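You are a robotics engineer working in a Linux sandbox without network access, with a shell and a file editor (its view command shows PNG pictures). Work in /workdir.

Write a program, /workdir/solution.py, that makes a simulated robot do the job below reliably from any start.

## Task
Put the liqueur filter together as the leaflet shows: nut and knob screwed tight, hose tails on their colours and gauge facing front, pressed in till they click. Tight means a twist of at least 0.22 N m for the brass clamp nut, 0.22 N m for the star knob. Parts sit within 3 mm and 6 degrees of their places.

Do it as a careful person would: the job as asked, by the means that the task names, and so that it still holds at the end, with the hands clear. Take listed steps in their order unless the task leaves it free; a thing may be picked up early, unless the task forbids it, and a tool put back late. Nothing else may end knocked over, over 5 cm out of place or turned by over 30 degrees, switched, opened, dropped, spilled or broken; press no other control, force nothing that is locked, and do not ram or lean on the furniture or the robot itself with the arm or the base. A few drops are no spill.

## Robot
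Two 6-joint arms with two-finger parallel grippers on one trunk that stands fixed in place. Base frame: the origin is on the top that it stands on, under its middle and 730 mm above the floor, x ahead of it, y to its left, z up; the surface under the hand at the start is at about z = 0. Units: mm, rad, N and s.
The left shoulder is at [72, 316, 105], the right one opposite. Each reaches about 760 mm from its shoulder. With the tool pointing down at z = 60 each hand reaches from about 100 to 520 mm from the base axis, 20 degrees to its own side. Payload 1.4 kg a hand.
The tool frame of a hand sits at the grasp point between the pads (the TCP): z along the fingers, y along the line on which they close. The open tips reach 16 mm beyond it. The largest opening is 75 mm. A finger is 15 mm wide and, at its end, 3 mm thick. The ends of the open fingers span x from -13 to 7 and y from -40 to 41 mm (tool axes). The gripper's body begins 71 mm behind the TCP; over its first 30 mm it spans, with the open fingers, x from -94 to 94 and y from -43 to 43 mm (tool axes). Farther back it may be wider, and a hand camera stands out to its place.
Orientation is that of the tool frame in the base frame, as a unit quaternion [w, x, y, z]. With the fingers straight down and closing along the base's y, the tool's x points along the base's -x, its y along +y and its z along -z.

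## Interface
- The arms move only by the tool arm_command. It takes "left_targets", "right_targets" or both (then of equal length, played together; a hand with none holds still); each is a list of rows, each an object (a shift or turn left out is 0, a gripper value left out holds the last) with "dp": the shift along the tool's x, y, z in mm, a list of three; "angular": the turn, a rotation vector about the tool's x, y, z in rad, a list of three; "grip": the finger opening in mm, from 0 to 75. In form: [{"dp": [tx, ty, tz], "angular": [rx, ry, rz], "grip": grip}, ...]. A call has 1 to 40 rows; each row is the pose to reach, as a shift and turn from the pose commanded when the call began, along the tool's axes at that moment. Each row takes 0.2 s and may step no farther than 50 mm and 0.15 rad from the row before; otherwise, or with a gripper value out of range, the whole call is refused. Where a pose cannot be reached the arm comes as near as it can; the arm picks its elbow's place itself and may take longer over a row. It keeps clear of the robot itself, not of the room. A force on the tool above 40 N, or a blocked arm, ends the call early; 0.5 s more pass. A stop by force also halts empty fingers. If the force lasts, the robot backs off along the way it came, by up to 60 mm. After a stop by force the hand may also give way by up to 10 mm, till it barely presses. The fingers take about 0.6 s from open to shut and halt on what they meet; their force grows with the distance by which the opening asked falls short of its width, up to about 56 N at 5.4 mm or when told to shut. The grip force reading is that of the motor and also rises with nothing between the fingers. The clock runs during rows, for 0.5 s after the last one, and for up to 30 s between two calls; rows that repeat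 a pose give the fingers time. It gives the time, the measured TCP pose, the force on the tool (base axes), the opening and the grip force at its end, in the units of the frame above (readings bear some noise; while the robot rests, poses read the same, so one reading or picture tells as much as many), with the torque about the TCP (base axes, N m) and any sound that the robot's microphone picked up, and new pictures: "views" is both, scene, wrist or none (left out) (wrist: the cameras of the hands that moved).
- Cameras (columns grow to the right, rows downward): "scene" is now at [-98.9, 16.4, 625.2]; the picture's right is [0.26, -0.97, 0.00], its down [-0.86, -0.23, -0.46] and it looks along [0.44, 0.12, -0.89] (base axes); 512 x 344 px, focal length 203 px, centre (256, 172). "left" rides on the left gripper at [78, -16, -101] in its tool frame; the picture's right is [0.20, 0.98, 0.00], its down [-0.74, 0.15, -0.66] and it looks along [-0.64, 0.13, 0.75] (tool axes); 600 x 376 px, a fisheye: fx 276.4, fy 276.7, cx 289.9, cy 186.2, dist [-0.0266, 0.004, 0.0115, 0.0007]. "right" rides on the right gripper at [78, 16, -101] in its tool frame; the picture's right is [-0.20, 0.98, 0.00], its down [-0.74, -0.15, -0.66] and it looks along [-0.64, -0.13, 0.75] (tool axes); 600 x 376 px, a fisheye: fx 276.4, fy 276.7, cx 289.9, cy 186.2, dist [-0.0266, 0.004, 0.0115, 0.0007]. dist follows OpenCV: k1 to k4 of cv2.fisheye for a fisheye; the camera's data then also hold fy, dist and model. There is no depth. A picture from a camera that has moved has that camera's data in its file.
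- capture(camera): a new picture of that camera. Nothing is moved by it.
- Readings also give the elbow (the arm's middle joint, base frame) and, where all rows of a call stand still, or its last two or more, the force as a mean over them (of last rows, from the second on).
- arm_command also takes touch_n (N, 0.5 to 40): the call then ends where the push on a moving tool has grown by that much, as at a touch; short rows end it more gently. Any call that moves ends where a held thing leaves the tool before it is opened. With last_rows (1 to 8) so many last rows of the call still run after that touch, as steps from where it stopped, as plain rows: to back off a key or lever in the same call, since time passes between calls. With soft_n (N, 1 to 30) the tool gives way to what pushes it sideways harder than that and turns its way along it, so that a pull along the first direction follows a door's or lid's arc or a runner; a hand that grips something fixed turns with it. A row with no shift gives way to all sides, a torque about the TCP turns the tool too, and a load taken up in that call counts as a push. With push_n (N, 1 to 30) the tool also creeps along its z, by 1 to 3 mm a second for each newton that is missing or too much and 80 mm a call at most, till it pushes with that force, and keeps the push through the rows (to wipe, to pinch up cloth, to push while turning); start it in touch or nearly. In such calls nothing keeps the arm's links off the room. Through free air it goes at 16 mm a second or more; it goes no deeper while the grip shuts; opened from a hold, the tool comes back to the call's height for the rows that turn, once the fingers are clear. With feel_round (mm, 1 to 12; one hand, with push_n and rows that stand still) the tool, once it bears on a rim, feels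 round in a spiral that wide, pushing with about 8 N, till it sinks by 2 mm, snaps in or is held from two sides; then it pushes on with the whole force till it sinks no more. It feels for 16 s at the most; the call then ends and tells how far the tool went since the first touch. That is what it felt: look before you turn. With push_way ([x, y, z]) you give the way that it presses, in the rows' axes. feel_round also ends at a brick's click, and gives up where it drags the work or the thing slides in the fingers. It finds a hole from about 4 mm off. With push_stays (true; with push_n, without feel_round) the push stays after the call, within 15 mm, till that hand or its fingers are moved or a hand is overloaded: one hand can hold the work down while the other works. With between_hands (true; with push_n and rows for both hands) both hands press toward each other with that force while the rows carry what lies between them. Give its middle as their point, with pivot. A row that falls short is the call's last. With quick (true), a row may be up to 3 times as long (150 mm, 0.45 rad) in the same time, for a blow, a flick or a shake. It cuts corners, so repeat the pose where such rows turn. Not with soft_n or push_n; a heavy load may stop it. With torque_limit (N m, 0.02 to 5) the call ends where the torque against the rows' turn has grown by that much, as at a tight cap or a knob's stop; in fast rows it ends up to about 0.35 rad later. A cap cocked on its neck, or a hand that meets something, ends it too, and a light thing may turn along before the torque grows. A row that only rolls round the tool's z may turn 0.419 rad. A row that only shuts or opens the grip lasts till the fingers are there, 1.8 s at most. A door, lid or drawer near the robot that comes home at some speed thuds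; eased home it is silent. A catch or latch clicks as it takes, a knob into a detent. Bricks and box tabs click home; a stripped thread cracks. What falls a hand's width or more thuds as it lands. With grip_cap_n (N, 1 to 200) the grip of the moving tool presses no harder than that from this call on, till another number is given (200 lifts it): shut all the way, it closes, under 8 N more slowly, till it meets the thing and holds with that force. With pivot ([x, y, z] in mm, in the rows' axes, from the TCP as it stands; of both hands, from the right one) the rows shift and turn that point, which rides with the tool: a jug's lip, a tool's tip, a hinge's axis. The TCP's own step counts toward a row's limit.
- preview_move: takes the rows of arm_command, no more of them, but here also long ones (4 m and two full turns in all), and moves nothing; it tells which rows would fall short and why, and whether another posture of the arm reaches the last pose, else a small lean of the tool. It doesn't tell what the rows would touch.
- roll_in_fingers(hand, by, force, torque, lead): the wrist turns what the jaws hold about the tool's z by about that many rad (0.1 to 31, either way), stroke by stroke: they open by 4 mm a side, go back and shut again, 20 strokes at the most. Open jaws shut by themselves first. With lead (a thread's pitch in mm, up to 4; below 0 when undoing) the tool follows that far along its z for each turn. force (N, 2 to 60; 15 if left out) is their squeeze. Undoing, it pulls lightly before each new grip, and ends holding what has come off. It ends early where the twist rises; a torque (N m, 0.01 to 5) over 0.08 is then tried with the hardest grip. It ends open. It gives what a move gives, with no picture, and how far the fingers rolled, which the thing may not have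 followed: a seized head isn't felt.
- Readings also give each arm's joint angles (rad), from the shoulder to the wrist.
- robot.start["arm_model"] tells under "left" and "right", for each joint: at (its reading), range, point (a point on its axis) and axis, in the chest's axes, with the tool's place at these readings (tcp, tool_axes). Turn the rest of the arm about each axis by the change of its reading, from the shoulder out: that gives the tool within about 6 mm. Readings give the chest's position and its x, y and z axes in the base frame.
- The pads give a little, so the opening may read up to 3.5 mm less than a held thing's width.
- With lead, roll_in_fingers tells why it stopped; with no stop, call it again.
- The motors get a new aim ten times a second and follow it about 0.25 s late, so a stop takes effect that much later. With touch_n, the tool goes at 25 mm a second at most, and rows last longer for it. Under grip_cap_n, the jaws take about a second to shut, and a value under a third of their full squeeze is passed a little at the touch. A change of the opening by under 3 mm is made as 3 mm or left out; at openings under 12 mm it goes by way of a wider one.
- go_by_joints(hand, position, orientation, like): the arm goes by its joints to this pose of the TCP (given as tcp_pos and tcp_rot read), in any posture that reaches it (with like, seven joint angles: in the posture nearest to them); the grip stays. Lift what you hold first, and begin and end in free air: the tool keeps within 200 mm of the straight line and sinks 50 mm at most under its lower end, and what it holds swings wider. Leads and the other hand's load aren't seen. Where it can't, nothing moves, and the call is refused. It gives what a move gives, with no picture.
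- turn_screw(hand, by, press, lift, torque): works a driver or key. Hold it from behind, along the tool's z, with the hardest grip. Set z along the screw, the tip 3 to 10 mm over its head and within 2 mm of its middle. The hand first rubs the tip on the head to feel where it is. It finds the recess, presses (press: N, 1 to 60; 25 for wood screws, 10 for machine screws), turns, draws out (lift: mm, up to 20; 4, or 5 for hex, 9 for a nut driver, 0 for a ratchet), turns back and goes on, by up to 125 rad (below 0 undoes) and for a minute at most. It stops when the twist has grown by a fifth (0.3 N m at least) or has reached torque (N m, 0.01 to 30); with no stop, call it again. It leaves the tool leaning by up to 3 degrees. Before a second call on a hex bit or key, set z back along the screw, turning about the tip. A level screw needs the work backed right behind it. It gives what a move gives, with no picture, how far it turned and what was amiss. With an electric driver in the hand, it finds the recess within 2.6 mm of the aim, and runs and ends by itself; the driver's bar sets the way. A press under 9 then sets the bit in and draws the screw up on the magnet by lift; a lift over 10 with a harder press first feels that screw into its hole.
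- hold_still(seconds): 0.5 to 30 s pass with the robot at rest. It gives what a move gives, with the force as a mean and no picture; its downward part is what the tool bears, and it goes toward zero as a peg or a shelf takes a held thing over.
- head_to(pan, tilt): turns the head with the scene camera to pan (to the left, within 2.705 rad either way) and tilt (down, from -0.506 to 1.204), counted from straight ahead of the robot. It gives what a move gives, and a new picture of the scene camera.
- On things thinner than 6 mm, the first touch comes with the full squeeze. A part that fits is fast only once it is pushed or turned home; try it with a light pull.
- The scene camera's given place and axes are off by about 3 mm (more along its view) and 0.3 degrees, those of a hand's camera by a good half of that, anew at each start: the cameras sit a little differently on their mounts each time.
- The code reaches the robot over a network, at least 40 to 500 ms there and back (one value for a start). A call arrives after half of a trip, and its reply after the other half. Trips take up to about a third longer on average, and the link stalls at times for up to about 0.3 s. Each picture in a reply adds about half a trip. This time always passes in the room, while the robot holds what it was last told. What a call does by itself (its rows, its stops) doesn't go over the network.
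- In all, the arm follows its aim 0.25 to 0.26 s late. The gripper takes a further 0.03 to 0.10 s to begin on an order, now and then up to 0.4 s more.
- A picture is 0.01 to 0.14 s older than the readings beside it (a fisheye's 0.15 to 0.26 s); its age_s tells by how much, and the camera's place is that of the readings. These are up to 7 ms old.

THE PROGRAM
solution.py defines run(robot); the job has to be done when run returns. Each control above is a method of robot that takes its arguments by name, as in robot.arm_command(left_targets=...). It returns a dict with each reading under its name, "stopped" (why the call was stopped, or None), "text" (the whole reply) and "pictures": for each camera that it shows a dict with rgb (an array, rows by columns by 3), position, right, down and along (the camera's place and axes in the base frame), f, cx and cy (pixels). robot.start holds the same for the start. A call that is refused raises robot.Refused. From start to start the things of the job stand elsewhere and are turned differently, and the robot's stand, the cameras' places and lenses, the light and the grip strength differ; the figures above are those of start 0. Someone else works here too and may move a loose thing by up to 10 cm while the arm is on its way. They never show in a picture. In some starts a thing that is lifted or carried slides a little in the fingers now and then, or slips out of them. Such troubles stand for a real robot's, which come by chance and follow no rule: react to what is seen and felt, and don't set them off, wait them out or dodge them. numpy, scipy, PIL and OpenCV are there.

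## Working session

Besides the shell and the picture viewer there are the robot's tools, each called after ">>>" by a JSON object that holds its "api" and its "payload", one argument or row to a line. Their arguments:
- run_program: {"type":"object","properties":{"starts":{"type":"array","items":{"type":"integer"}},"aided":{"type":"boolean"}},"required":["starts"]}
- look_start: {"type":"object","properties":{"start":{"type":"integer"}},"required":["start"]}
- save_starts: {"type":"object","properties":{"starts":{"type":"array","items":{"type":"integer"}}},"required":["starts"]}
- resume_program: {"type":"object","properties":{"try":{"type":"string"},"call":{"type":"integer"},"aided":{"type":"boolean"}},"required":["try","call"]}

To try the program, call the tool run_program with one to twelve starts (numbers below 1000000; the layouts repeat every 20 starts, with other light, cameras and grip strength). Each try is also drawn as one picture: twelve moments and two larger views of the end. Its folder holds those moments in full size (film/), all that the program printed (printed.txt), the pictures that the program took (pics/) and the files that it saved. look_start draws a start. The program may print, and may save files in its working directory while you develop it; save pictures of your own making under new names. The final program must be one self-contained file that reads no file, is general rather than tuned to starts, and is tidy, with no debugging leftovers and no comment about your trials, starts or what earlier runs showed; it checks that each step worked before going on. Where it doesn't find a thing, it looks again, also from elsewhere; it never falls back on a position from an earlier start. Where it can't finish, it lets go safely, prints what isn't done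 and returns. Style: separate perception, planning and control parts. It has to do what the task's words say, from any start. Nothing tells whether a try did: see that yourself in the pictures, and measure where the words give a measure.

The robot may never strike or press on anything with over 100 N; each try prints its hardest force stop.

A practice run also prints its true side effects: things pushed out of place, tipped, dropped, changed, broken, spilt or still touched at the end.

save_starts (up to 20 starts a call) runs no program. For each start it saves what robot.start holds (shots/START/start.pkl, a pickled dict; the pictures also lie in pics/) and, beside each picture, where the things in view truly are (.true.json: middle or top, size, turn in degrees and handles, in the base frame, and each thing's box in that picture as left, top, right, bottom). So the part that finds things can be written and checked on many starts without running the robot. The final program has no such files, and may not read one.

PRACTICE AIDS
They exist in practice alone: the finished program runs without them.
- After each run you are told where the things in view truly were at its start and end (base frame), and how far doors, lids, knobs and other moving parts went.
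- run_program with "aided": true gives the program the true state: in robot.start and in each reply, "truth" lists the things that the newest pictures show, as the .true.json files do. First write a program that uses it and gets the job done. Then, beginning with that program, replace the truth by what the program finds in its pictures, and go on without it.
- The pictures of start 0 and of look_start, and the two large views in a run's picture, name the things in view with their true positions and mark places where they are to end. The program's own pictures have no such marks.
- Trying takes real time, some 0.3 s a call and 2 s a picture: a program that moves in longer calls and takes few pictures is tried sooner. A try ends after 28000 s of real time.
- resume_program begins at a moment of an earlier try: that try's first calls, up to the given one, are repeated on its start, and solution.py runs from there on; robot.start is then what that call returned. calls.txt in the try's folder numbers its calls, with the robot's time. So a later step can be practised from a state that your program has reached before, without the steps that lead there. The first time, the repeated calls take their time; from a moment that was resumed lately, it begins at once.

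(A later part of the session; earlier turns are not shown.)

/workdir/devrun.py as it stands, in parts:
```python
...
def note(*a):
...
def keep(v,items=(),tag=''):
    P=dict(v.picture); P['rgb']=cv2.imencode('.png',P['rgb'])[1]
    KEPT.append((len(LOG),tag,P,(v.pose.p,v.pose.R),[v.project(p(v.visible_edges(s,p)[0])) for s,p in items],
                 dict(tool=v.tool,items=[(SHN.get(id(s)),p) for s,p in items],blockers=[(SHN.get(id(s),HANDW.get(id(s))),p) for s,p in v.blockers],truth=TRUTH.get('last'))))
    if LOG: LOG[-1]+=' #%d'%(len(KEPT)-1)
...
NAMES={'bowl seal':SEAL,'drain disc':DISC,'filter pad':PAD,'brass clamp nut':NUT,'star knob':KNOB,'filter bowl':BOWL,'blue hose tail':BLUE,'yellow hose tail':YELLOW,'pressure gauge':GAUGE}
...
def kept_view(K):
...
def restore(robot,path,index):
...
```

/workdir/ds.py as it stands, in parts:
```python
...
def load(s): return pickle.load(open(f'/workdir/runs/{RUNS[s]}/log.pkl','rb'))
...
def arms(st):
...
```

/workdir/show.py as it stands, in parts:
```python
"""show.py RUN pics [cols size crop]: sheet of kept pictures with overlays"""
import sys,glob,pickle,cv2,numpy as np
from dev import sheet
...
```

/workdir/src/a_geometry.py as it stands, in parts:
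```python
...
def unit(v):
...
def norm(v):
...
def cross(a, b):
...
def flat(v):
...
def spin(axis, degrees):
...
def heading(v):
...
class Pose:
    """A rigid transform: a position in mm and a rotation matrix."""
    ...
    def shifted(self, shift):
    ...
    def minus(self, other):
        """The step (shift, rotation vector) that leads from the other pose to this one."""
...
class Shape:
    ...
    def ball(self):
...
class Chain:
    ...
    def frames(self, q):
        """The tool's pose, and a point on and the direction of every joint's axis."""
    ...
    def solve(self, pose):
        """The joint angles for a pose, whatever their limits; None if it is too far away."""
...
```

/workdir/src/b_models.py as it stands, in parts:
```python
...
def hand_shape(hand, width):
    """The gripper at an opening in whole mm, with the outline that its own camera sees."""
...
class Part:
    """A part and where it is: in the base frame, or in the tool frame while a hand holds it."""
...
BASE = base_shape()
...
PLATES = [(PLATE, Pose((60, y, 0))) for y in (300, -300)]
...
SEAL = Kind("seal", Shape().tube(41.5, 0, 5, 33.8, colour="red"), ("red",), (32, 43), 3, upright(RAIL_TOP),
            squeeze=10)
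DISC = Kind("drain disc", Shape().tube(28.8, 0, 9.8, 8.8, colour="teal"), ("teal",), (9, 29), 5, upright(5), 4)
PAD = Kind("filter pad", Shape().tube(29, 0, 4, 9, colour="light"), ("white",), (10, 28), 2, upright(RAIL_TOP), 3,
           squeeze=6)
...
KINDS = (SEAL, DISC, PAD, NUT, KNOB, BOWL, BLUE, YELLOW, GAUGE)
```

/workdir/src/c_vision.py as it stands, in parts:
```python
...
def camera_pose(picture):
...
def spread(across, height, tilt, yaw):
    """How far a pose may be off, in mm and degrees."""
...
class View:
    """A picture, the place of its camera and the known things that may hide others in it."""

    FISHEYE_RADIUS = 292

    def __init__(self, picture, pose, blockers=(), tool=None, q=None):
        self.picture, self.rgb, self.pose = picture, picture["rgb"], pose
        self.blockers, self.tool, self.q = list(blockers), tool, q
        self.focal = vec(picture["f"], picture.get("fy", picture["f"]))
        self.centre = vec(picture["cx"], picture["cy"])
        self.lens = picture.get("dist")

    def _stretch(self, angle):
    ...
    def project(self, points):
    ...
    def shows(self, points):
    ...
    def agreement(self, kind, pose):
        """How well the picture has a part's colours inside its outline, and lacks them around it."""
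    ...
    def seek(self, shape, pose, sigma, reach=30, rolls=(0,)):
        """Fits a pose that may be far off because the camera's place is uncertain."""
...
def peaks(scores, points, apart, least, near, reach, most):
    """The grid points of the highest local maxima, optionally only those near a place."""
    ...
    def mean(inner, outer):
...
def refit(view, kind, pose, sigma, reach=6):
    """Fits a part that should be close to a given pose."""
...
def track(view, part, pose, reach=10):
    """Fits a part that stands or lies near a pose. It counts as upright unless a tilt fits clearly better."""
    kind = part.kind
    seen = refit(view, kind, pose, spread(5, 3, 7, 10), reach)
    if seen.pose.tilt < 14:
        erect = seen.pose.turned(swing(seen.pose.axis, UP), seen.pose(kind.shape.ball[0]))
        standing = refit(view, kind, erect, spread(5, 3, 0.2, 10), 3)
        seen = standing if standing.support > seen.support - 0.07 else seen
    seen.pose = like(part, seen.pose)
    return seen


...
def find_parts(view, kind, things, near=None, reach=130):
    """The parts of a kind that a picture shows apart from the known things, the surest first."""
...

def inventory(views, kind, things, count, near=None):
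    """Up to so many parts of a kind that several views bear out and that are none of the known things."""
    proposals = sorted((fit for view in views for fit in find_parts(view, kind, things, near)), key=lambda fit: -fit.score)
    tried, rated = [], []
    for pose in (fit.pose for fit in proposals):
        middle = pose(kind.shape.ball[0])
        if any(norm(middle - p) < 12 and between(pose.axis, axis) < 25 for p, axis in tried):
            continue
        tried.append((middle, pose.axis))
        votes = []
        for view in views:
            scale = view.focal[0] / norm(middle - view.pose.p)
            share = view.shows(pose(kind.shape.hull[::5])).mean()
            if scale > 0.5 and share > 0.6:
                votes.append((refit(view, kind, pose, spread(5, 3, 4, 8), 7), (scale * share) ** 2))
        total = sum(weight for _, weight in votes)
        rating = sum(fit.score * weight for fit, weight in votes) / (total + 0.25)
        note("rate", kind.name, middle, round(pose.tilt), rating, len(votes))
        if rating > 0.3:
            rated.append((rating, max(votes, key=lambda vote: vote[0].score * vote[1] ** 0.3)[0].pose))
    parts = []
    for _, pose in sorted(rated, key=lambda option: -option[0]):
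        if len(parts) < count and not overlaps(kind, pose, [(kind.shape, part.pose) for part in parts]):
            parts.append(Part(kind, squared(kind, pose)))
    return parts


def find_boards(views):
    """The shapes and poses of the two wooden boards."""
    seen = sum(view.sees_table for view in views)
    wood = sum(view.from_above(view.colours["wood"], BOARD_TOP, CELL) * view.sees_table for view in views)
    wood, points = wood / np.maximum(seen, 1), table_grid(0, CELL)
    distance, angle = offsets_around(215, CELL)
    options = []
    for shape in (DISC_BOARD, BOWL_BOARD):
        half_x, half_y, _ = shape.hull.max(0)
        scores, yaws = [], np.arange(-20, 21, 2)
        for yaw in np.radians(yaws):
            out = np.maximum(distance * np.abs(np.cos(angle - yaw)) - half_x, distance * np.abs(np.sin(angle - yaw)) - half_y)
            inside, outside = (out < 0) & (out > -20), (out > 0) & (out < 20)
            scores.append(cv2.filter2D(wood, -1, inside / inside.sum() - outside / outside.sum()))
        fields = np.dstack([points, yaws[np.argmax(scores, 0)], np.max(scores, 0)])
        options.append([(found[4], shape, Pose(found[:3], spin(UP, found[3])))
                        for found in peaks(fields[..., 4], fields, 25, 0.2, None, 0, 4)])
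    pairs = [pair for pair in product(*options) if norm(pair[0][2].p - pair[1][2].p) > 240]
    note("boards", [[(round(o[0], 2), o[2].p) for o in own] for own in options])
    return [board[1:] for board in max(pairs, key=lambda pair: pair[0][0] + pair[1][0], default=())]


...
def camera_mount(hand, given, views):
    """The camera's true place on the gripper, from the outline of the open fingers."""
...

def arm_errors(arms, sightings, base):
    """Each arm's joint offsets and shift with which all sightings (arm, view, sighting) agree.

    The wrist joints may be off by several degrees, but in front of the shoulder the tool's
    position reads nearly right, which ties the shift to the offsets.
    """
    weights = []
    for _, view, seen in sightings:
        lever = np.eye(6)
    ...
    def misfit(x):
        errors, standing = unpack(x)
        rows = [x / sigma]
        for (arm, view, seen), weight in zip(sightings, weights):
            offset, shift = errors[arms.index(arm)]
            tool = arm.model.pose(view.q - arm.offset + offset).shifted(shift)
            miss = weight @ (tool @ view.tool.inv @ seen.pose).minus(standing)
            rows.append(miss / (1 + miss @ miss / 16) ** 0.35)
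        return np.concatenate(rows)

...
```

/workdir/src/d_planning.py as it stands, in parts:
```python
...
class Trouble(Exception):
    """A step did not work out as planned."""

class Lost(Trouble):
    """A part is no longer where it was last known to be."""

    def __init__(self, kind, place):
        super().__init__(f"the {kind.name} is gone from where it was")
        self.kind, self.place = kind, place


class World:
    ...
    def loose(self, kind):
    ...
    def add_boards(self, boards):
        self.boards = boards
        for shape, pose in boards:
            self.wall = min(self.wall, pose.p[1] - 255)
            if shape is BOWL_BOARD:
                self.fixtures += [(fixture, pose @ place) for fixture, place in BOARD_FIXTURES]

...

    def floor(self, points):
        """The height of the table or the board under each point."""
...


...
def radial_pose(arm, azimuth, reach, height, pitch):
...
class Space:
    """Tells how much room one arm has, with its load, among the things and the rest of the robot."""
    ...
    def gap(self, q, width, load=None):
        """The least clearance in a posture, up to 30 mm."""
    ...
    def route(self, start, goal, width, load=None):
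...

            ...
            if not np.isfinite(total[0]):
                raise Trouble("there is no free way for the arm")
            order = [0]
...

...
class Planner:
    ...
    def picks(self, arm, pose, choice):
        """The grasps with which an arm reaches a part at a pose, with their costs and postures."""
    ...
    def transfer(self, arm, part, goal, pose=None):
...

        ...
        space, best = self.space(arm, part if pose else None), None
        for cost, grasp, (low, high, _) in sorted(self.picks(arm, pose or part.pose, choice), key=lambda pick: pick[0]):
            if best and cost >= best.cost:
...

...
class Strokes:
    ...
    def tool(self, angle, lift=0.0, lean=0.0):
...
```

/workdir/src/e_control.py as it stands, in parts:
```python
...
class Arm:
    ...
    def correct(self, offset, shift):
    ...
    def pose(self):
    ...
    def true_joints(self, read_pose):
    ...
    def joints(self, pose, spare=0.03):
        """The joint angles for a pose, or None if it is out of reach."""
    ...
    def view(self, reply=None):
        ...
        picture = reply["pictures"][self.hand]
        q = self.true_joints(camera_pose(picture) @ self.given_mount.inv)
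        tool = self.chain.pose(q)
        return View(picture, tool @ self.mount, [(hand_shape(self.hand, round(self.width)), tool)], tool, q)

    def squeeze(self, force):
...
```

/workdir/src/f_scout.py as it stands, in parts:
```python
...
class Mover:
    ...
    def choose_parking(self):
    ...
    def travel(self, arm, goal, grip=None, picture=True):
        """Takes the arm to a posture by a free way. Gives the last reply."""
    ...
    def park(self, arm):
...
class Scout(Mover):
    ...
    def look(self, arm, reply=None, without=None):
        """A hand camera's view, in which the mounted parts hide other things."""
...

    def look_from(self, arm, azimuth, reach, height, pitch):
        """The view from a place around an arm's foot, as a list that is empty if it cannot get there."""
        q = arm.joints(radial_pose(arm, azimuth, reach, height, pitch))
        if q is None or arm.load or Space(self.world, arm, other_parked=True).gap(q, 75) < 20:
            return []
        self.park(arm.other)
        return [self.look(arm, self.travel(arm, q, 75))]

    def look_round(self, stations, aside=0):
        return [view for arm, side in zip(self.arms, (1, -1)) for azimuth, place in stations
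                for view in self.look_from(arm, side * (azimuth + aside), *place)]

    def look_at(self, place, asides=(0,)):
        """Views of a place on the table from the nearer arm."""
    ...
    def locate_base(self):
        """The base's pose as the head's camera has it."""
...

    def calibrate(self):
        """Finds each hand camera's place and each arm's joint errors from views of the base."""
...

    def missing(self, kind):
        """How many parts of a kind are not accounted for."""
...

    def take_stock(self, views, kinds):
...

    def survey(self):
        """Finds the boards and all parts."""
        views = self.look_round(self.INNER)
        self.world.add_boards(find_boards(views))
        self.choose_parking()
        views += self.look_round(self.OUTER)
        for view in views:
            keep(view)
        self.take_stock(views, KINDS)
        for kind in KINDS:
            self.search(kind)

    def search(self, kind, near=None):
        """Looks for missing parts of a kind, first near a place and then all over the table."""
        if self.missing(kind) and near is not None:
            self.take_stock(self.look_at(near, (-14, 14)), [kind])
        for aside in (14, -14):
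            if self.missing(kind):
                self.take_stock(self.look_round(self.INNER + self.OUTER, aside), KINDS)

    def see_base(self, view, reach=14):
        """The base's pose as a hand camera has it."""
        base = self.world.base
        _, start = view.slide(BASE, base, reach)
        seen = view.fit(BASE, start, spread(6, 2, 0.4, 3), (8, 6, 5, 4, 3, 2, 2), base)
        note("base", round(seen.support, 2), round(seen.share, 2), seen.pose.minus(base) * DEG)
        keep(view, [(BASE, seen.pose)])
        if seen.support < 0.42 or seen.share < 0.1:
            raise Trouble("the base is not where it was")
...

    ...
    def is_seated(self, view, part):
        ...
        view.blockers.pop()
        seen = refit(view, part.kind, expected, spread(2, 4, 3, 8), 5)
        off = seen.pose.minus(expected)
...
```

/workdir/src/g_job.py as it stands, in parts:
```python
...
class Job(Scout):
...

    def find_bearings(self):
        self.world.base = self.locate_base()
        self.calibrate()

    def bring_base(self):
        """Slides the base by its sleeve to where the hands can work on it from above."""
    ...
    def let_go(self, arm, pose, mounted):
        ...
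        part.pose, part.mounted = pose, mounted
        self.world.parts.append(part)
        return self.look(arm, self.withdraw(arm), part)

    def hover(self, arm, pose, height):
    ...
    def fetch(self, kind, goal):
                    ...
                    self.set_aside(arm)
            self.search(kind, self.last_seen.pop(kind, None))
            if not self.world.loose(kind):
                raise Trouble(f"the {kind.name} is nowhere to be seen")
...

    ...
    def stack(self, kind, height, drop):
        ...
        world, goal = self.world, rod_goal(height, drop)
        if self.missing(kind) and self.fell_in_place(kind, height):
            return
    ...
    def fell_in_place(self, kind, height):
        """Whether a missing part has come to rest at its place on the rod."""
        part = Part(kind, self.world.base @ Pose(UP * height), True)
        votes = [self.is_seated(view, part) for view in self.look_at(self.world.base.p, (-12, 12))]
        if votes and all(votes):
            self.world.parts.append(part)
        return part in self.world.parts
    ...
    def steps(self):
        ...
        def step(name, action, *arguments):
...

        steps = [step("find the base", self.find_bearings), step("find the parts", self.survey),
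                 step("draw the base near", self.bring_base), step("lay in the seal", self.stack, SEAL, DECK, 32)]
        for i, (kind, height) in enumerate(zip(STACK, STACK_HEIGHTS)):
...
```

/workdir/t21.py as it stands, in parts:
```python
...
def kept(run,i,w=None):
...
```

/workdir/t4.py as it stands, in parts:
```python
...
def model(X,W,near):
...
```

```bash
cd /workdir; grep -v " rate " runs/036_start13/log.txt | cut -c1-190 | grep -vE " (load|base|at|width|cal) " | sed -n '5,62p'; grep -v " rate " runs/036_start9/log.txt | cut -c1-250 | sed -n '9,24p'
```

```text
   62 boards [[((0.62), ([340., 112.,   0.])), ((0.52), ([ 352., -476.,    0.])), ((0.32), ([340.,  44.,   0.])), ((0.3), ([340., 184.,   0.]))], [((0.72), ([ 328., -476.,    0.])), ((0.45),
   89 found seal [(([ 357.1, -410.9,   18.3]), 1)]
   89 found drain disc [(([412.9, 109.3,   0.8]), 1), (([114.5, 130.5,   7.9]), 1), (([431. , 203.5,   2.6]), 1), (([416.3,  21.2,   4.7]), 1)]
   89 found filter pad [(([339.9, 203.6,  15.7]), 0), (([340.3, 113.2,  13.5]), 0), (([339. ,  23.6,  13.8]), 0)]
   89 found clamp nut [(([264.7, 114.1,  12.3]), 1)]
   89 found star knob [(([264.7,  22.5,  14.3]), 1)]
   89 found bowl [(([ 337.4, -603.7,   53.1]), 8)]
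   89 found blue tail []
   89 found yellow tail [(([ 245.7, -481.4,   24.7]), 1)]
   89 found gauge [(([ 247.2, -559.1,   39.7]), 23)]
  173 found blue tail [(([ 257.5, -348. ,   13.5]), 92)]
  173 spot [ 396.  -188.1    0. ] 95.10 [ 296.  -168.1    0. ] 9.45
  196 haul [-13.8   2.5   0. ] [ 3.4 -4.3 -2.9 -0.1 -0.8 -2. ] 15.60 [16.6, -0.7, 0.0]
  198 haul [-14.8   3.8   0. ] [ 3.2 -2.9 -2.8  0.1 -1.  -1.8] 15.30 [17.8, -3.7, -0.2]
  208 located 0.78 [ 314.8 -177.9   -0.1] 101.17
  208 spot [ 314.8 -177.9    0. ] 101.17 [ 284.8 -167.9    0. ] 0.31
  208 STEP 3 lay in the seal t=208.0
  208 plan seal [ 357.1 -410.9   18.3] right 1.90 (42, -90, 7.5) direct
  215 see seal 0.90 0.86 1.00 [ 2.6 -2.6  0.1  0.3 -0.3 -0. ] #17
  224 see seal 0.88 0.83 0.97 [ 0.2  0.   0.7 -0.2 -0.2  0. ] #18
  242 off [-0.9 -0.3 -0.5 -0.2 -0.2  0.2]
  242    TRUE lined seal [ -0.4   3.1 172. ] tilt 1 yaw 0 [169.0, 175.0]
  252 off [-0.4  0.5 -0.7 -0.1  0.5  0.1]
  252    TRUE lined seal [ 0.4  2.  84. ] tilt 0 yaw 0 [81.0, 87.0]
  257 down 20 -0.13 [-0.7, -0.3, -1.1]
  261 down 19.20 -0.31 [0.4, -1.1, 0.2]
  264    TRUE let go seal [ 0.2  1.  43. ] tilt 0 yaw -1 [40.0, 45.0]
  264 seated 0.00 0.57 1.00 [-0.3 -0.1  0.   0.  -0.3 -0.2] #31
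  264 STEP 4 stack drain disc 1 t=263.8
  264 plan drain disc [114.5 130.5   7.9] right 0.88 (-20, 8.5) direct
  271 see drain disc 0.85 0.77 1.00 [-1.9  5.4  2.3  2.4  5.6  0. ] #32
  276 see drain disc 0.83 0.76 1.00 [ 0.9  0.4  0.8  2.5 -4.8 -0.5] #33
  294 off [-2.3  0.1 -2.6 -0.3  1.   0. ]
  298 off [ 1.4 -0.3 -0.4 -0.2  0.1  0. ]
  298    TRUE lined drain disc [  0.   0. 173.] tilt 4 yaw 52 [165.0, 181.0]
  303 down 95.90 -0.17 [-1.0, -0.6, -0.7]
  311 down 0.00 4.47 [-1.2, -0.3, 0.1]
  314    TRUE let go drain disc [ 0.  0. 57.] tilt 0 yaw 52 [52.0, 62.0]
  314 seated 0.74 0.73 1.00 [ 1.1  1.2  7.1  2.3 -0.4 -0.7] #44
  314 TROUBLE stack drain disc 1 the drain disc is gone from where it was
  319 located 0.74 [ 315.1 -177.9   -0.1] 101.18
  326 seated 0.86 0.82 1.00 [ 0.9  0.6 -0.6  0.2  0.2  0.1] #46
  326 seated 0.83 0.78 1.00 [-0.6 -0.5 -2.   0.2 -0.8  0. ] #48
  326 STEP 5 stack filter pad 1 t=326.0
  326 plan filter pad [339.9 203.6  15.7] left 0.70 (35, 3) direct
  335 see filter pad 0.85 0.82 1.00 [ 0.4 -4.2 -2.7 -0.  -0.1 -0. ] #49
  340 see filter pad 0.82 0.77 1.00 [0.  0.1 0.6 0.  0.  0. ] #50
  352 STOPPED stopped in row 12 (left hand): the held thing left the tool; the commanded pose is now the measured one
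  352 HEARD thud
  353 short stopped in row 12 (left hand): the held thing left the tool; the commanded pose is now the measured one []
  353 TROUBLE stack filter pad 1 the left arm was stopped on its way
  360 located 0.74 [ 315.1 -177.9   -0. ] 101.18
  367 seated 0.00 0.50 0.56 [-0.4 -0.2 -3.4 -0.2  1.5 -0.1] #53
  367 seated 0.00 0.50 0.30 [-0.9  1.  -2.9  0.9 -1.1 -0.1] #55
  367 STEP 6 stack drain disc 2 t=367.4
  367 TROUBLE stack drain disc 2 no hand can bring the drain disc to its place
  388 located 0.74 [ 315.1 -177.9   -0. ] 101.19
  388 TROUBLE stack drain disc 2 no hand can bring the drain disc to its place
   38 errors [-0.1 -0.1 -0.1 -2.7  1.1 -0.3] [-11.   -2.5   1.2]
   38 errors [ 0.  -0.1  0.   3.2  0.2 -2.2] [13.3  1.9 -2.9]
   38 STEP 1 find the parts t=38.1
   61 boards [[((0.51), ([ 328., -280.,    0.])), ((0.38), ([344., 620.,   0.])), ((0.37), ([312., 288.,   0.])), ((0.25), ([352., 364.,   0.]))], [((0.7), ([ 352., -284.,    0.])), ((0.37), ([368., 624.,   0.])), ((0.29), ([ 500., -284.,    0.])), (
   73 found seal [(([ 387. , -219.6,   16.5]), 0)]
   73 found drain disc [(([406.6, 336.1,   9.9]), 1), (([390. , 200.1,  10.3]), 1), (([413.3, 423. ,   9.7]), 1)]
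   73 found filter pad [(([311.8, 382.9,  17.8]), 1), (([313.7, 200.5,  17.4]), 1), (([313.5, 290.7,  17.9]), 0)]
   73 found clamp nut []
   73 found star knob [(([239.4, 200.5,  22.1]), 1)]
   73 found bowl [(([ 456.9, -330.6,   53.5]), 2)]
   73 found blue tail [(([ 271.9, -214.4,   27.9]), 2)]
   73 found yellow tail [(([ 244. , -304.1,   10.5]), 90)]
   73 found gauge [(([ 265.5, -350.3,   37.3]), 1)]
  130 TROUBLE find the parts there is no free way for the arm
  133 located 0.73 [353.8  -1.    0. ] -87.77
  158 boards [[((0.53), ([ 328., -280.,    0.])), ((0.33), ([312., 288.,   0.])), ((0.33), ([384., 624.,   0.])), ((0.26), ([356., 364.,   0.]))], [((0.7), ([ 352., -284.,    0.])), ((0.3), ([ 480., -284.,    0.])), ((0.3), ([368., 628.,   0.])), ((0
```

```bash
cd /workdir; cat > t23.py <<'E'
from devrun import *
d=sys.argv[1]; K=pickle.load(open(f'runs/{d}/kept.pkl','rb'))
for i,k in enumerate(K):
    if k[5]['items']: break
    v=kept_view(k); out=[]
    for x in k[5]['truth'] or []: pass
    T=pickle.load(open('truth0.pkl','rb'))[int(d.split('start')[1])%20]
    for x in T:
        kind=NAMES.get(x['name'])
        if kind in(DISC,PAD,NUT,SEAL) and not x.get('tilt'):
            P=Pose(vec(*x['centre'])-kind.shape.ball[0])
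            if v.shows(P(kind.shape.hull)).mean()>.9 and norm(P.p-v.pose.p)<480:
                f=refit(v,kind,P,spread(20,20,1,1),12)
                if f.score: r=unit(P.p-v.pose.p); e=f.pose.p-P.p; out.append('%s d%d px%s dep%.0f'%(kind.name[-4:],norm(P.p-v.pose.p),v.project(f.pose.p)-v.project(P.p),e@r))
    print(i,v.tool.p.round(),' | '.join(out[:5]))
E
python3 t23.py 036_start13; grep errors runs/036_start13/log.txt; python3 show.py 036s13:32,33,34,41,42,44,53,55 4 330
```

```text
0 [ 90. 125. 168.] disc d452 px[1.6 3.7] dep9 |  pad d374 px[2.3 3.9] dep4 | disc d445 px[1.4 2.9] dep9 |  pad d384 px[2.2 3.4] dep3 | disc d471 px[1.3 2.6] dep10
1 [213. 209. 168.]  pad d326 px[ 0.3 -3.2] dep1 | disc d400 px[ 0.2 -4. ] dep6 |  pad d346 px[ 0.3 -3.6] dep3
2 [261. 158. 206.] disc d380 px[ 0.8 -2.6] dep4 |  pad d314 px[ 0.9 -2.2] dep1 | disc d378 px[ 1.2 -2.9] dep6 |  pad d327 px[ 1.3 -2.3] dep3 | disc d409 px[ 1.6 -3.2] dep8
3 [306. 289. 204.] disc d361 px[ 1.6 -6.8] dep6 |  pad d303 px[ 1.2 -6.4] dep3 | disc d379 px[ 2.3 -6.8] dep9 |  pad d335 px[ 2.  -6.2] dep4 | disc d425 px[ 2.9 -6.6] dep11
4 [  82. -128.  168.] disc d432 px[-1.   3.1] dep2
5 [ 212. -209.  169.] disc d454 px[1.9 2.1] dep6 | seal d379 px[ 0.4 -0.2] dep3 |  nut d451 px[0.7 1.6] dep13
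6 [ 256. -159.  205.]  pad d448 px[-0.8  1.3] dep2 |  pad d389 px[-0.9  1.5] dep1 |  nut d429 px[-0.3  2. ] dep11
7 [ 301. -292.  206.] disc d455 px[ 0.3 -0.1] dep11 | seal d334 px[1. 0.] dep1
8 [261. 420. 206.] 
9 [217. 371. 168.] disc d397 px[  3.4 -10.9] dep8 |  pad d333 px[  3.9 -10.9] dep4 | disc d421 px[  4.9 -10.6] dep10
10 [ 88. 457. 171.] 
11 [-19. 424. 169.] 
12 [ 257. -424.  206.] seal d319 px[ 1.9 -0.8] dep1
13 [ 211. -376.  168.] 
14 [  82. -454.  169.] 
15 [ -24. -428.  170.] 
   35 errors [ 0.3  0.1  0.2  4.   2.  -6. ] [ 14.7 -10.9  -3.7]
   35 errors [ 0.1 -0.1 -0.3  1.7  2.2 -2.2] [ 8.2  7.9 -0.1]Traceback (most recent call last):
  File "/workdir/show.py", line 17, in <module>
    a=sys.argv[1:]; show(a[0],*[int(x) for x in a[1:]])
                    ~~~~^^^^^^^^^^^^^^^^^^^^^^^^^^^^^^^
  File "/workdir/show.py", line 7, in show
    run,idx=spec.split(':'); d=sorted(glob.glob(f'/workdir/runs/{run.replace("s","_start")}'))[-1]; K=pickle.load(open(d+'/kept.pkl','rb'))
                                                                                                      ~~~~~~~~~~~^^^^^^^^^^^^^^^^^^^^^^^^^^
ModuleNotFoundError: No module named 'a_geometry'
```

View /workdir/v/a.png

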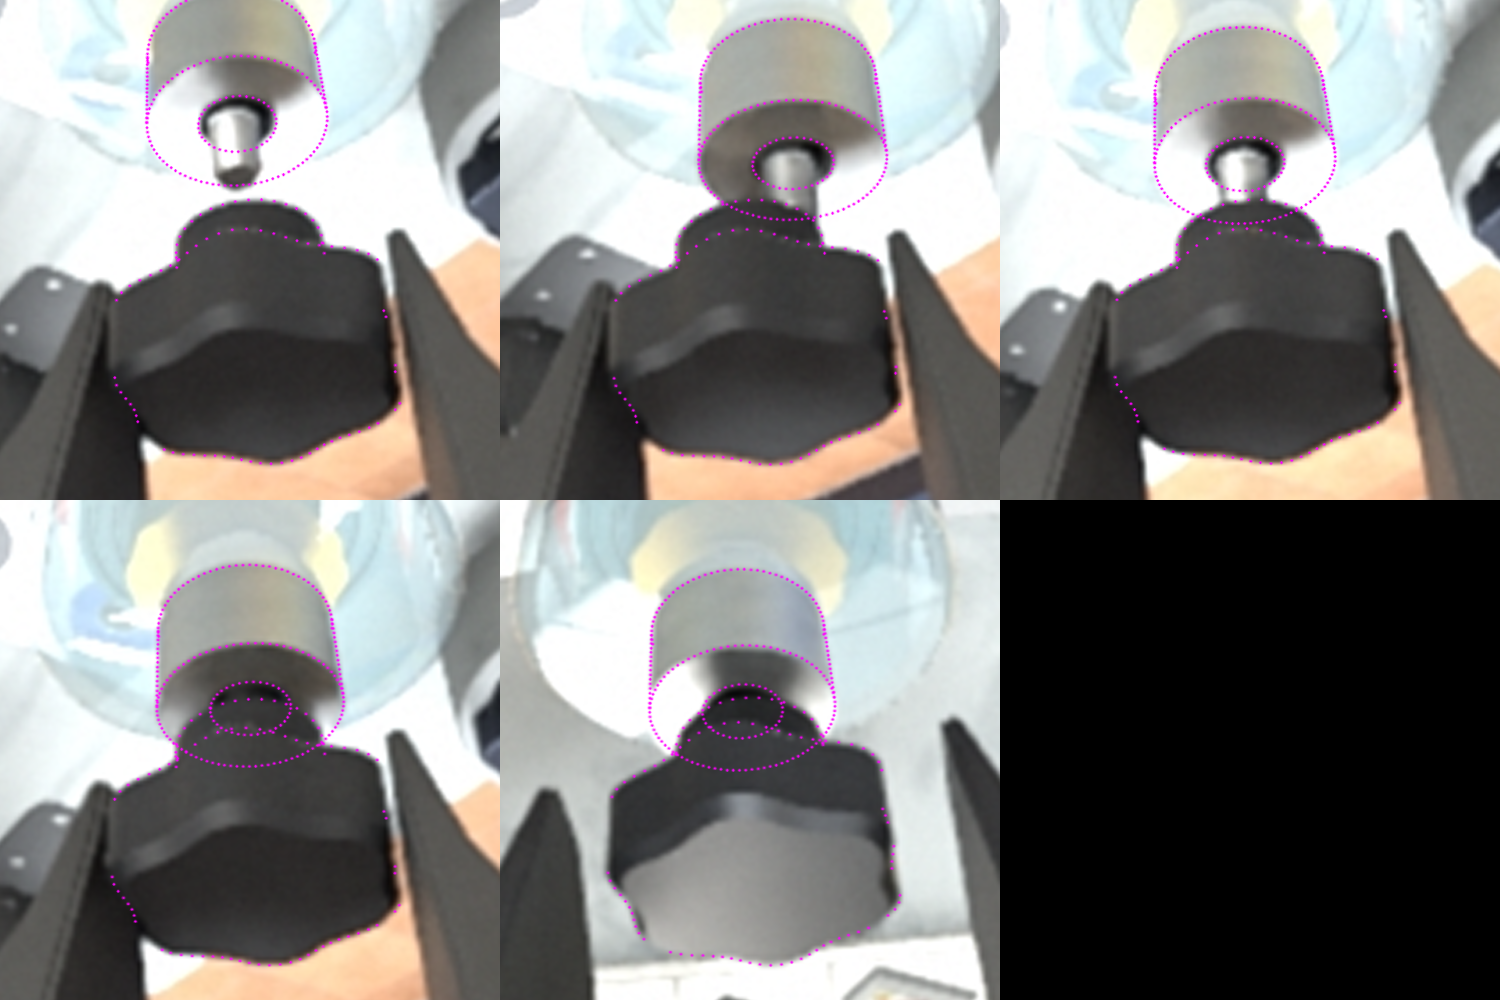

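```bash
cd /workdir; sed -i 's/^import sys,glob,pickle,cv2,numpy as np/import sys,glob,pickle,cv2,numpy as np; sys.path.insert(0,"\/workdir\/src")/' show.py
cat > t24.py <<'E'
from devrun import *
d=sys.argv[1]; K=pickle.load(open(f'runs/{d}/kept.pkl','rb')); job=restore(None,f'runs/{d}',1)
T=pickle.load(open('truth0.pkl','rb'))[int(d.split('start')[1])%20]
V=[]
for k in K:
    if k[5]['items']: break
    v=kept_view(k); arm=job.arms[k[5]['blockers'][0][0][0]=='right']; v.q=arm.chain.solve(v.tool); V.append((arm,v))
def obs(arm,v):
    for x in T:
        kind=NAMES.get(x['name'])
        if kind in(DISC,PAD,SEAL) and not x.get('tilt'):
            P=Pose(vec(*x['centre'])-kind.shape.ball[0])
            if v.shows(P(kind.shape.hull)).mean()>.9 and norm(P.p-v.pose.p)<480:
                f=refit(v,kind,P,spread(20,20,1,1),14)
                if f.score: yield arm,v,P.p,v.project(f.pose.p)
O=[o for a,v in V for o in obs(a,v)]
def res(arm,off,shift):
    out=[]
    for a,v,p,u in O:
        if a is arm:
            w=View(v.picture,arm.model.pose(v.q-arm.offset+off).shifted(shift)@arm.mount); out.append(w.project(p)-u)
    return np.array(out)
S=[]
for arm,v in V:
    f=v.seek(BASE,job.world.base,spread(30,30,8,8),16,(-2,0,2))
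    if f.support>.55 and f.share>.5: S.append((arm,v,f))
print([(a.hand[0],round(f.support,2)) for a,v,f in S])
E2,b=arm_errors(job.arms,S,job.world.base)
for arm,e in zip(job.arms,E2):
    sh=arm.chain.points[0]-arm.model.points[0]; r0=res(arm,arm.offset,sh); r1=res(arm,*e)
    x=least_squares(lambda x:np.r_[res(arm,x[:6],x[6:]).ravel(),x[:3]/.006,x[3:6]/.1,x[6:]/30],np.r_[arm.offset,sh]).x
    print(arm.hand,len(r0),'old',np.degrees(arm.offset),sh,r0.mean(0),r0.std(0),'\n  new',np.degrees(e[0]),e[1],r1.mean(0),r1.std(0),'\n  best',np.degrees(x[:6]),x[6:],res(arm,x[:6],x[6:]).std(0))
E
python3 t24.py 036_start13; python3 t24.py 036_start9;  python3 show.py 036s13:32,33,34,41,42,44,53,55 4 330
```

```text
[('l', 0.64), ('r', 0.65), ('r', 0.7), ('r', 0.7), ('r', 0.69), ('r', 0.7)]
left 25 old [ 0.3  0.1  0.2  4.   2.  -6. ] [ 14.7 -10.9  -3.7] [-1.9  3. ] [1.2 4.6] 
  new [ 0.  -0.  -0.   3.8  1.4 -6.5] [15.6 -8.9 -3. ] [-0.6  0.4] [0.8 3.2] 
  best [ 0.1  0.4 -0.1  3.6  0.7 -6.2] [15.7 -3.1 -0.3] [0.4 0.6]
right 8 old [ 0.1 -0.1 -0.3  1.7  2.2 -2.2] [ 8.2  7.9 -0.1] [-0.4 -0.8] [1.1 1.3] 
  new [ 0.2  0.2 -0.3  1.4  2.2 -2. ] [6.4 7.5 1.2] [-0.7 -1.1] [0.8 1.4] 
  best [ 0.4  0.1  0.   1.2  2.2 -2.1] [7.2 4.7 0.5] [0.7 0.7]
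[('l', 0.8), ('l', 0.74), ('r', 0.71), ('r', 0.75), ('r', 0.71), ('l', 0.79), ('l', 0.74), ('r', 0.73), ('r', 0.78), ('r', 0.71), ('l', 0.79), ('l', 0.72), ('r', 0.72), ('r', 0.75), ('r', 0.72), ('l', 0.79), ('l', 0.69), ('r', 0.75), ('r', 0.76), ('r', 0.73), ('l', 0.79), ('l', 0.71), ('r', 0.71), ('r', 0.78), ('r', 0.72), ('l', 0.8), ('l', 0.74), ('r', 0.74), ('r', 0.75), ('r', 0.71)]
left 87 old [-0.1 -0.1 -0.1 -2.7  1.1 -0.3] [-11.   -2.5   1.2] [-0.5 -0.3] [1.1 0.6] 
  new [-0.  -0.2 -0.1 -2.7  0.8 -0.3] [-11.2  -1.4   1.4] [ 0.6 -0.7] [1.  0.4] 
  best [-0.3 -0.7 -0.1 -2.3  0.6 -0.6] [-9.3 -1.1 -0.8] [0.7 0.4]
right 24 old [ 0.  -0.1  0.   3.2  0.2 -2.2] [13.3  1.9 -2.9] [1.7 1.1] [0.7 3.5] 
  new [ 0.1 -0.1 -0.   3.1 -0.3 -1.8] [13.  -0.5 -2.7] [0.3 1. ] [0.6 1.3] 
  best [-0.   0.4 -0.2  2.1 -0.3 -1.2] [-7.  -3.1 15.3] [0.4 0.6]
```

View /workdir/v/a.png

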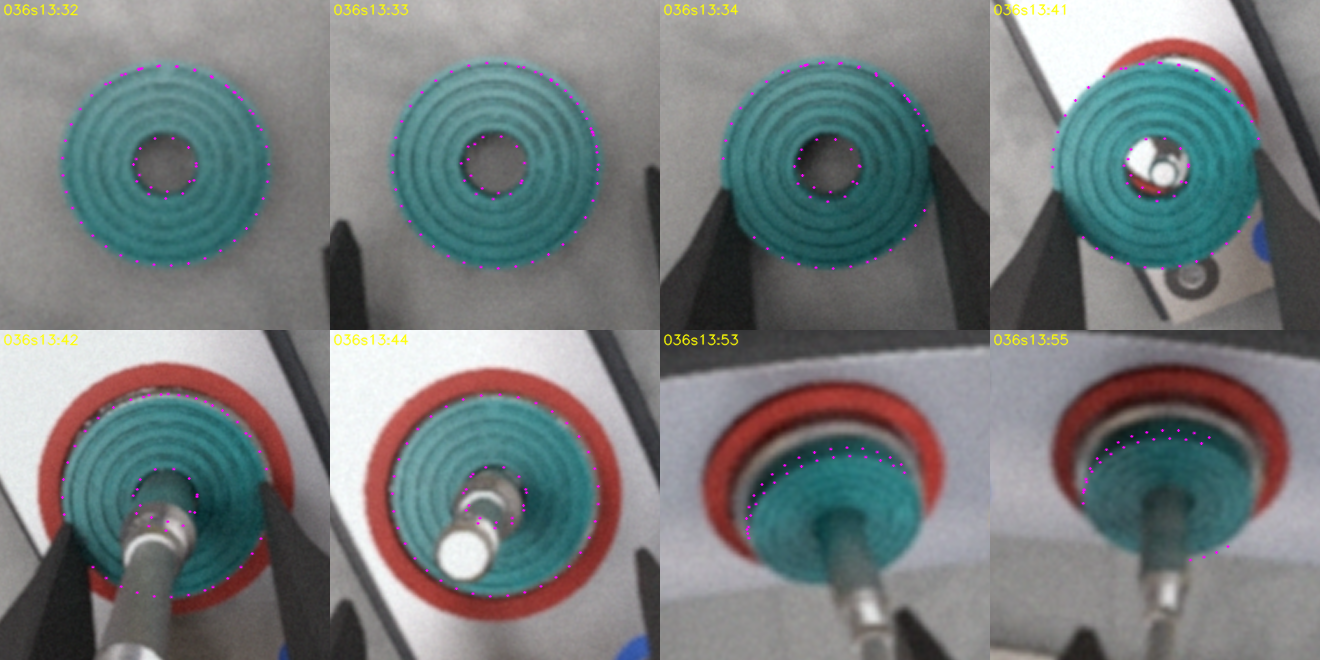

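```bash
cd /workdir; python3 - <<'E'
def sub(p,pairs):
    s=open(p).read()
    for a,b in pairs:
        assert a in s,(p,a[:60])
        s=s.replace(a,b)
    open(p,'w').write(s)
s=open('src/c_vision.py').read()
a=s.index('def arm_errors(')
s=s[:a]+'''def landmarks(views):
    """For each disc, pad or seal that several views show, its sight rays in those views' tool frames."""
    groups = []
    for view, kind in product(views, (DISC, PAD, SEAL)):
        for fit in find_parts(view, kind, []):
            middle = fit.pose(kind.shape.ball[0])
            group = next((rays for other, place, rays in groups if other is kind and norm(place - middle) < 30), None)
            if group is None:
                groups.append((kind, middle, []))
                group = groups[-1][2]
            if fit.share > 0.8 and fit.score > 0.7:
                group.append((view, unit(middle - view.pose.p) @ view.tool.R))
    return [rays for _, _, rays in groups if len(rays) > 1]


def ray_misses(eyes, rays):
    """The angles by which rays pass the point that is nearest to them all."""
    across = np.eye(3) - rays[:, :, None] * rays[:, None]
    sights = np.linalg.solve(across.sum(0), np.einsum("ijk,ik->j", across, eyes)) - eyes
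    return np.cross(rays, unit(sights))


def arm_errors(arms, sightings, base, marks=()):
    """Each arm's joint offsets and shift with which all sightings of the base and of landmarks agree.

    The wrist joints may be off by several degrees, but in front of the shoulder the tool's
    position reads nearly right, which ties the shift to the offsets.
    """
    weights = []
    for view, seen, _ in sightings:
        lever = np.eye(6)
        lever[:3, 3:] = np.cross(np.eye(3), seen.p - view.tool.p).T
        covariance = 6 * _ + lever @ np.diag(spread(0.9, 1.1, 0.22, 0.22) ** 2) @ lever.T
        weights.append(np.linalg.inv(np.linalg.cholesky(covariance)))
    homes = [Pose(arm.model.foot + vec(336, 0, 122), DOWN) for arm in arms]
    postures = [arm.model.solve(home) for arm, home in zip(arms, homes)]
    views = {view for view, _, _ in sightings} | {view for mark in marks for view, _ in mark}
    sigma = np.r_[4, 4, 0.35, np.tile([0.005, 0.006, 0.007, 0.05, 0.05, 0.05, 2, 2, 2], len(arms))]

    def unpack(x):
        errors = {}
        for arm, home, q, own in zip(arms, homes, postures, x[3:].reshape(-1, 9)):
            errors[arm] = own[:6], own[6:] + home.p - arm.model.pose(q + own[:6] * [0, 0, 0, 1, 1, 1]).p
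        return errors, Pose(base.p + vec(x[0], x[1], 0), spin(UP, x[2]) @ base.R)

    def misfit(x):
        errors, standing = unpack(x)
        tools = {view: view.arm.model.pose(view.angles + errors[view.arm][0]).shifted(errors[view.arm][1]) for view in views}
        misses = [weight @ (tools[view] @ view.tool.inv @ seen).minus(standing)
                  for (view, seen, _), weight in zip(sightings, weights)]
        for mark in marks:
            eyes, rays = zip(*((tools[view](view.arm.mount.p), tools[view].R @ ray) for view, ray in mark))
            misses += list(ray_misses(np.array(eyes), np.array(rays)) / 0.005)
        return np.concatenate([x / sigma] + [miss / (1 + miss @ miss / 16) ** 0.35 for miss in misses])

    return unpack(least_squares(misfit, np.zeros(len(sigma)), x_scale=sigma).x)
'''
s=s.replace('''    for view, seen, _ in sightings:
        lever = np.eye(6)
        lever[:3, 3:] = np.cross(np.eye(3), seen.p - view.tool.p).T
        covariance = 6 * _ + lever''','''    for view, seen in sightings:
        lever = np.eye(6)
        lever[:3, 3:] = np.cross(np.eye(3), seen.pose.p - view.tool.p).T
        covariance = 6 * seen.covariance + lever''').replace("{view for view, _, _ in sightings}","{view for view, _ in sightings}").replace("view.tool.inv @ seen).minus(standing)\n                  for (view, seen, _), weight","view.tool.inv @ seen.pose).minus(standing)\n                  for (view, seen), weight")
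open('src/c_vision.py','w').write(s)
sub('src/c_vision.py',[
('''    """A picture, the place of its camera and the known things that may hide others in it."""''','''    """A picture, the place of its camera and the known things that may hide others in it.

    A hand camera's view also has the tool's pose, and the arm with its joint angles as they read.
    """'''),
("blockers=(), tool=None, q=None):","blockers=(), tool=None, arm=None, angles=None):"),
("self.blockers, self.tool, self.q = list(blockers), tool, q","self.blockers, self.tool, self.arm, self.angles = list(blockers), tool, arm, angles"),
("seen = standing if standing.support > seen.support - 0.07 else seen","seen = standing if seen.pose.tilt < 7 or standing.support > seen.support - 0.07 else seen"),
("def inventory(views, kind, things, count, near=None):","def inventory(views, kind, things, count):"),
("find_parts(view, kind, things, near)), key","find_parts(view, kind, things)), key"),
('''                votes.append((refit(view, kind, pose, spread(5, 3, 4, 8), 7), (scale * share) ** 2))
''','''                votes.append((track(view, Part(kind, pose), pose, 7), (scale * share) ** 2))
'''),
('''def find_boards(views):
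    """The shapes and poses of the two wooden boards."""''','''def find_boards(views, parts):
    """The shapes and poses of the two wooden boards, on which most of the parts lie."""'''),
('''        options.append([(found[4], shape, Pose(found[:3], spin(UP, found[3])))
                        for found in peaks(fields[..., 4], fields, 25, 0.2, None, 0, 4)])
''','''        options.append([(found[4] + 0.04 * sum(norm(flat(part.middle - found[:3])) < 150 for part in parts),
                         shape, Pose(found[:3], spin(UP, found[3])))
                        for found in peaks(fields[..., 4], fields, 25, 0.15, None, 0, 6)])
'''),
('''note("boards", [[(round(o[0], 2), o[2].p) for o in own] for own in options])''','''note("boards", [[(round(float(o[0]), 2), *o[2].p[:2].astype(int).tolist()) for o in own[:3]] for own in options])'''),
])
sub('src/e_control.py',[('''        q = self.true_joints(camera_pose(picture) @ self.given_mount.inv)
        tool = self.chain.pose(q)
        return View(picture, tool @ self.mount, [(hand_shape(self.hand, round(self.width)), tool)], tool, q)
''','''        return self.view_at(picture, self.true_joints(camera_pose(picture) @ self.given_mount.inv) - self.offset, self.width)

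    def view_at(self, picture, angles, width=75):
        tool = self.chain.pose(angles + self.offset)
        return View(picture, tool @ self.mount, [(hand_shape(self.hand, round(width)), tool)], tool, self, angles)
''')])
sub('src/d_planning.py',[('''        self.boards = boards
''','''        self.boards, self.fixtures = boards, list(PLATES)
'''),
('''    def floor(self, points):''','''    def grounded(self, part):
        """A part's pose, lifted if it was seen lower than what it lies on."""
        points = part.pose(part.kind.shape.hull)
        return part.pose.shifted(UP * max(self.floor(part.middle[None])[0] - points[:, 2].min(), 0) * (part.pose.tilt < 1 or 0.5))

    def floor(self, points):'''),
("self.picks(arm, pose or part.pose, choice)","self.picks(arm, pose or self.world.grounded(part), choice)"),
])
sub('src/d_planning.py',[('''        points = part.pose(part.kind.shape.hull)
        return part.pose.shifted(UP * max(self.floor(part.middle[None])[0] - points[:, 2].min(), 0) * (part.pose.tilt < 1 or 0.5))
''','''        points = part.pose(part.kind.shape.hull)
        return part.pose.shifted(UP * max((self.floor(points) - points[:, 2]).max(), 0))
''')])
s=open('src/f_scout.py').read()
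a=s.index('    def look_from('); b=s.index('    def look_round(')
s=s[:a]+'''    def look_from(self, arm, azimuth, reach, height, pitch):
        """The view from a place around an arm's foot, as a list that is empty if it cannot get there."""
        postures = (arm.joints(radial_pose(arm, azimuth, reach, height, pitch + lean)) for lean in (0, 3, 6, 9))
        q = next((q for q in postures if q is not None), None)
        if q is None or arm.load or Space(self.world, arm, other_parked=True).gap(q, 75) < 20:
            return []
        self.park(arm.other)
        try:
            return [self.look(arm, self.travel(arm, q, 75))]
        except NoWay:
            return []

'''+s[b:]
a=s.index('    def calibrate('); b=s.index('    def missing(')
s=s[:a]+'''    def study_base(self, arm):
        """Views of the base with the wrist in several postures. They also tell the camera's true place."""
        base = self.world.base
        azimuth, reach, views = heading(base.p - arm.chain.foot), min(norm(base.p - arm.chain.foot), 470), []
        for aside, back, height, pitch, roll in ((0, 90, 215, 22, 0), (14, 130, 210, 19, -30), (-10, 40, 225, 29, 25)):
            pose = radial_pose(arm, azimuth + aside, reach - back, height, pitch)
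            q = arm.joints(Pose(pose.p, pose.R @ spin(UP, -roll)))
            if q is not None:
                views.append(arm.view(self.travel(arm, q)))
        self.park(arm)
        arm.mount = camera_mount(arm.hand, arm.given_mount, [View(self.link.start["pictures"][arm.hand], Pose()), *views])
        return [arm.view_at(view.picture, view.angles) for view in views]

    def calibrate(self, views, reach, marks=()):
        """Finds the arms' joint errors from views of the base and of landmarks. Gives the views set right."""
        rolls = range(-(reach // 4), reach // 4 + 1, 2)
        sightings = [(view, view.seek(BASE, self.world.base, spread(30, 30, 8, 8), reach, rolls)) for view in views]
        sightings = [(view, seen) for view, seen in sightings if seen.support > 0.55 and seen.share > 0.5]
        note("cal", [(view.arm.hand[0], round(seen.support, 2)) for view, seen in sightings], len(marks))
        if {view.arm for view, _ in sightings} != set(self.arms):
            raise Trouble("a hand's camera did not find the base")
        errors, self.world.base = arm_errors(self.arms, sightings, self.world.base, marks)
        for arm, error in errors.items():
            note("errors", np.degrees(error[0]), error[1])
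            arm.correct(*error)
        return [view.arm.view_at(view.picture, view.angles) for view in views]

'''+s[b:]
a=s.index('    def survey('); b=s.index('    def see_base(')
s=s[:a]+'''    def survey(self):
        """Finds the base, the boards and the parts, and calibrates the arms on them."""
        world = self.world
        world.base = self.locate_base()
        views = self.calibrate([view for arm in self.arms for view in self.study_base(arm)], 32)
        views += self.look_round(self.INNER)
        world.add_boards(find_boards(views, []))
        self.choose_parking()
        views += self.look_round(self.OUTER)
        views = self.calibrate(views, 16, landmarks(views))
        for view in views:
            keep(view)
        self.take_stock(views, KINDS)
        world.add_boards(find_boards(views, world.parts))
        self.choose_parking()
        for kind in KINDS:
            self.search(kind)

    def search(self, kind, near=None):
        """Looks for missing parts of a kind, first near a place and then all over the table."""
        wanted = self.missing(kind) - 1
        if self.missing(kind) and near is not None:
            self.take_stock(self.look_at(near, (-14, 14)), [kind])
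        for aside in (14, -14):
            if self.missing(kind) > max(wanted, 0):
                self.take_stock(self.look_round(self.INNER + self.OUTER, aside), KINDS)

'''+s[b:]
a=s.index('        seen = refit(view, part.kind, expected, spread(2, 4, 3, 8), 5)')
s=s[:a]+'''        seen = refit(view, part.kind, expected, spread(1.5, 0.7, 0.5, 5), 4)
        off = seen.pose.minus(expected)
        colour = view.agreement(part.kind, seen.pose) if part.kind.colours else 1.0
        note("seated", colour, seen.support, seen.share, off * DEG)
        keep(view, [(part.kind.shape, seen.pose)])
        return seen.support > 0.4 and colour > 0.45 and norm(off[:2]) < 5 and abs(off[2]) < 5
'''
open('src/f_scout.py','w').write(s)
sub('src/d_planning.py',[('''class Lost(Trouble):''','''class NoWay(Trouble):
    """An arm cannot get to a place."""


class Lost(Trouble):'''),('raise Trouble("there is no free way for the arm")','raise NoWay("there is no free way for the arm")')])
sub('src/g_job.py',[('''    def find_bearings(self):
        self.world.base = self.locate_base()
        self.calibrate()

''',''),
('''step("find the base", self.find_bearings), step("find the parts", self.survey),
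                 step("draw the base near", self.bring_base), step(''','''step("find the parts", self.survey), step("draw the base near", self.bring_base),
                 step('''),
("if self.missing(kind) and self.fell_in_place(kind, height):","if kind in self.last_seen and self.fell_in_place(kind, height):"),
('''        part = Part(kind, self.world.base @ Pose(UP * height), True)
        votes''','''        part = Part(kind, self.world.base @ Pose(UP * height), True)
        if norm(flat(self.last_seen[kind] - part.pose.p)) > 70:
            return False
        votes'''),
('''            self.world.parts.append(part)
        return part in''','''            self.world.parts.append(part)
            del self.last_seen[kind]
        return part in'''),
('''            self.search(kind, self.last_seen.pop(kind, None))
''','''            if kind in self.last_seen or not self.world.loose(kind):
                self.search(kind, self.last_seen.pop(kind, None))
'''),
])
sub('devrun.py',[("dict(tool=v.tool,","dict(tool=v.tool,angles=v.angles,")])
E
python3 -c "import devrun"
```

```text
(no output)
```

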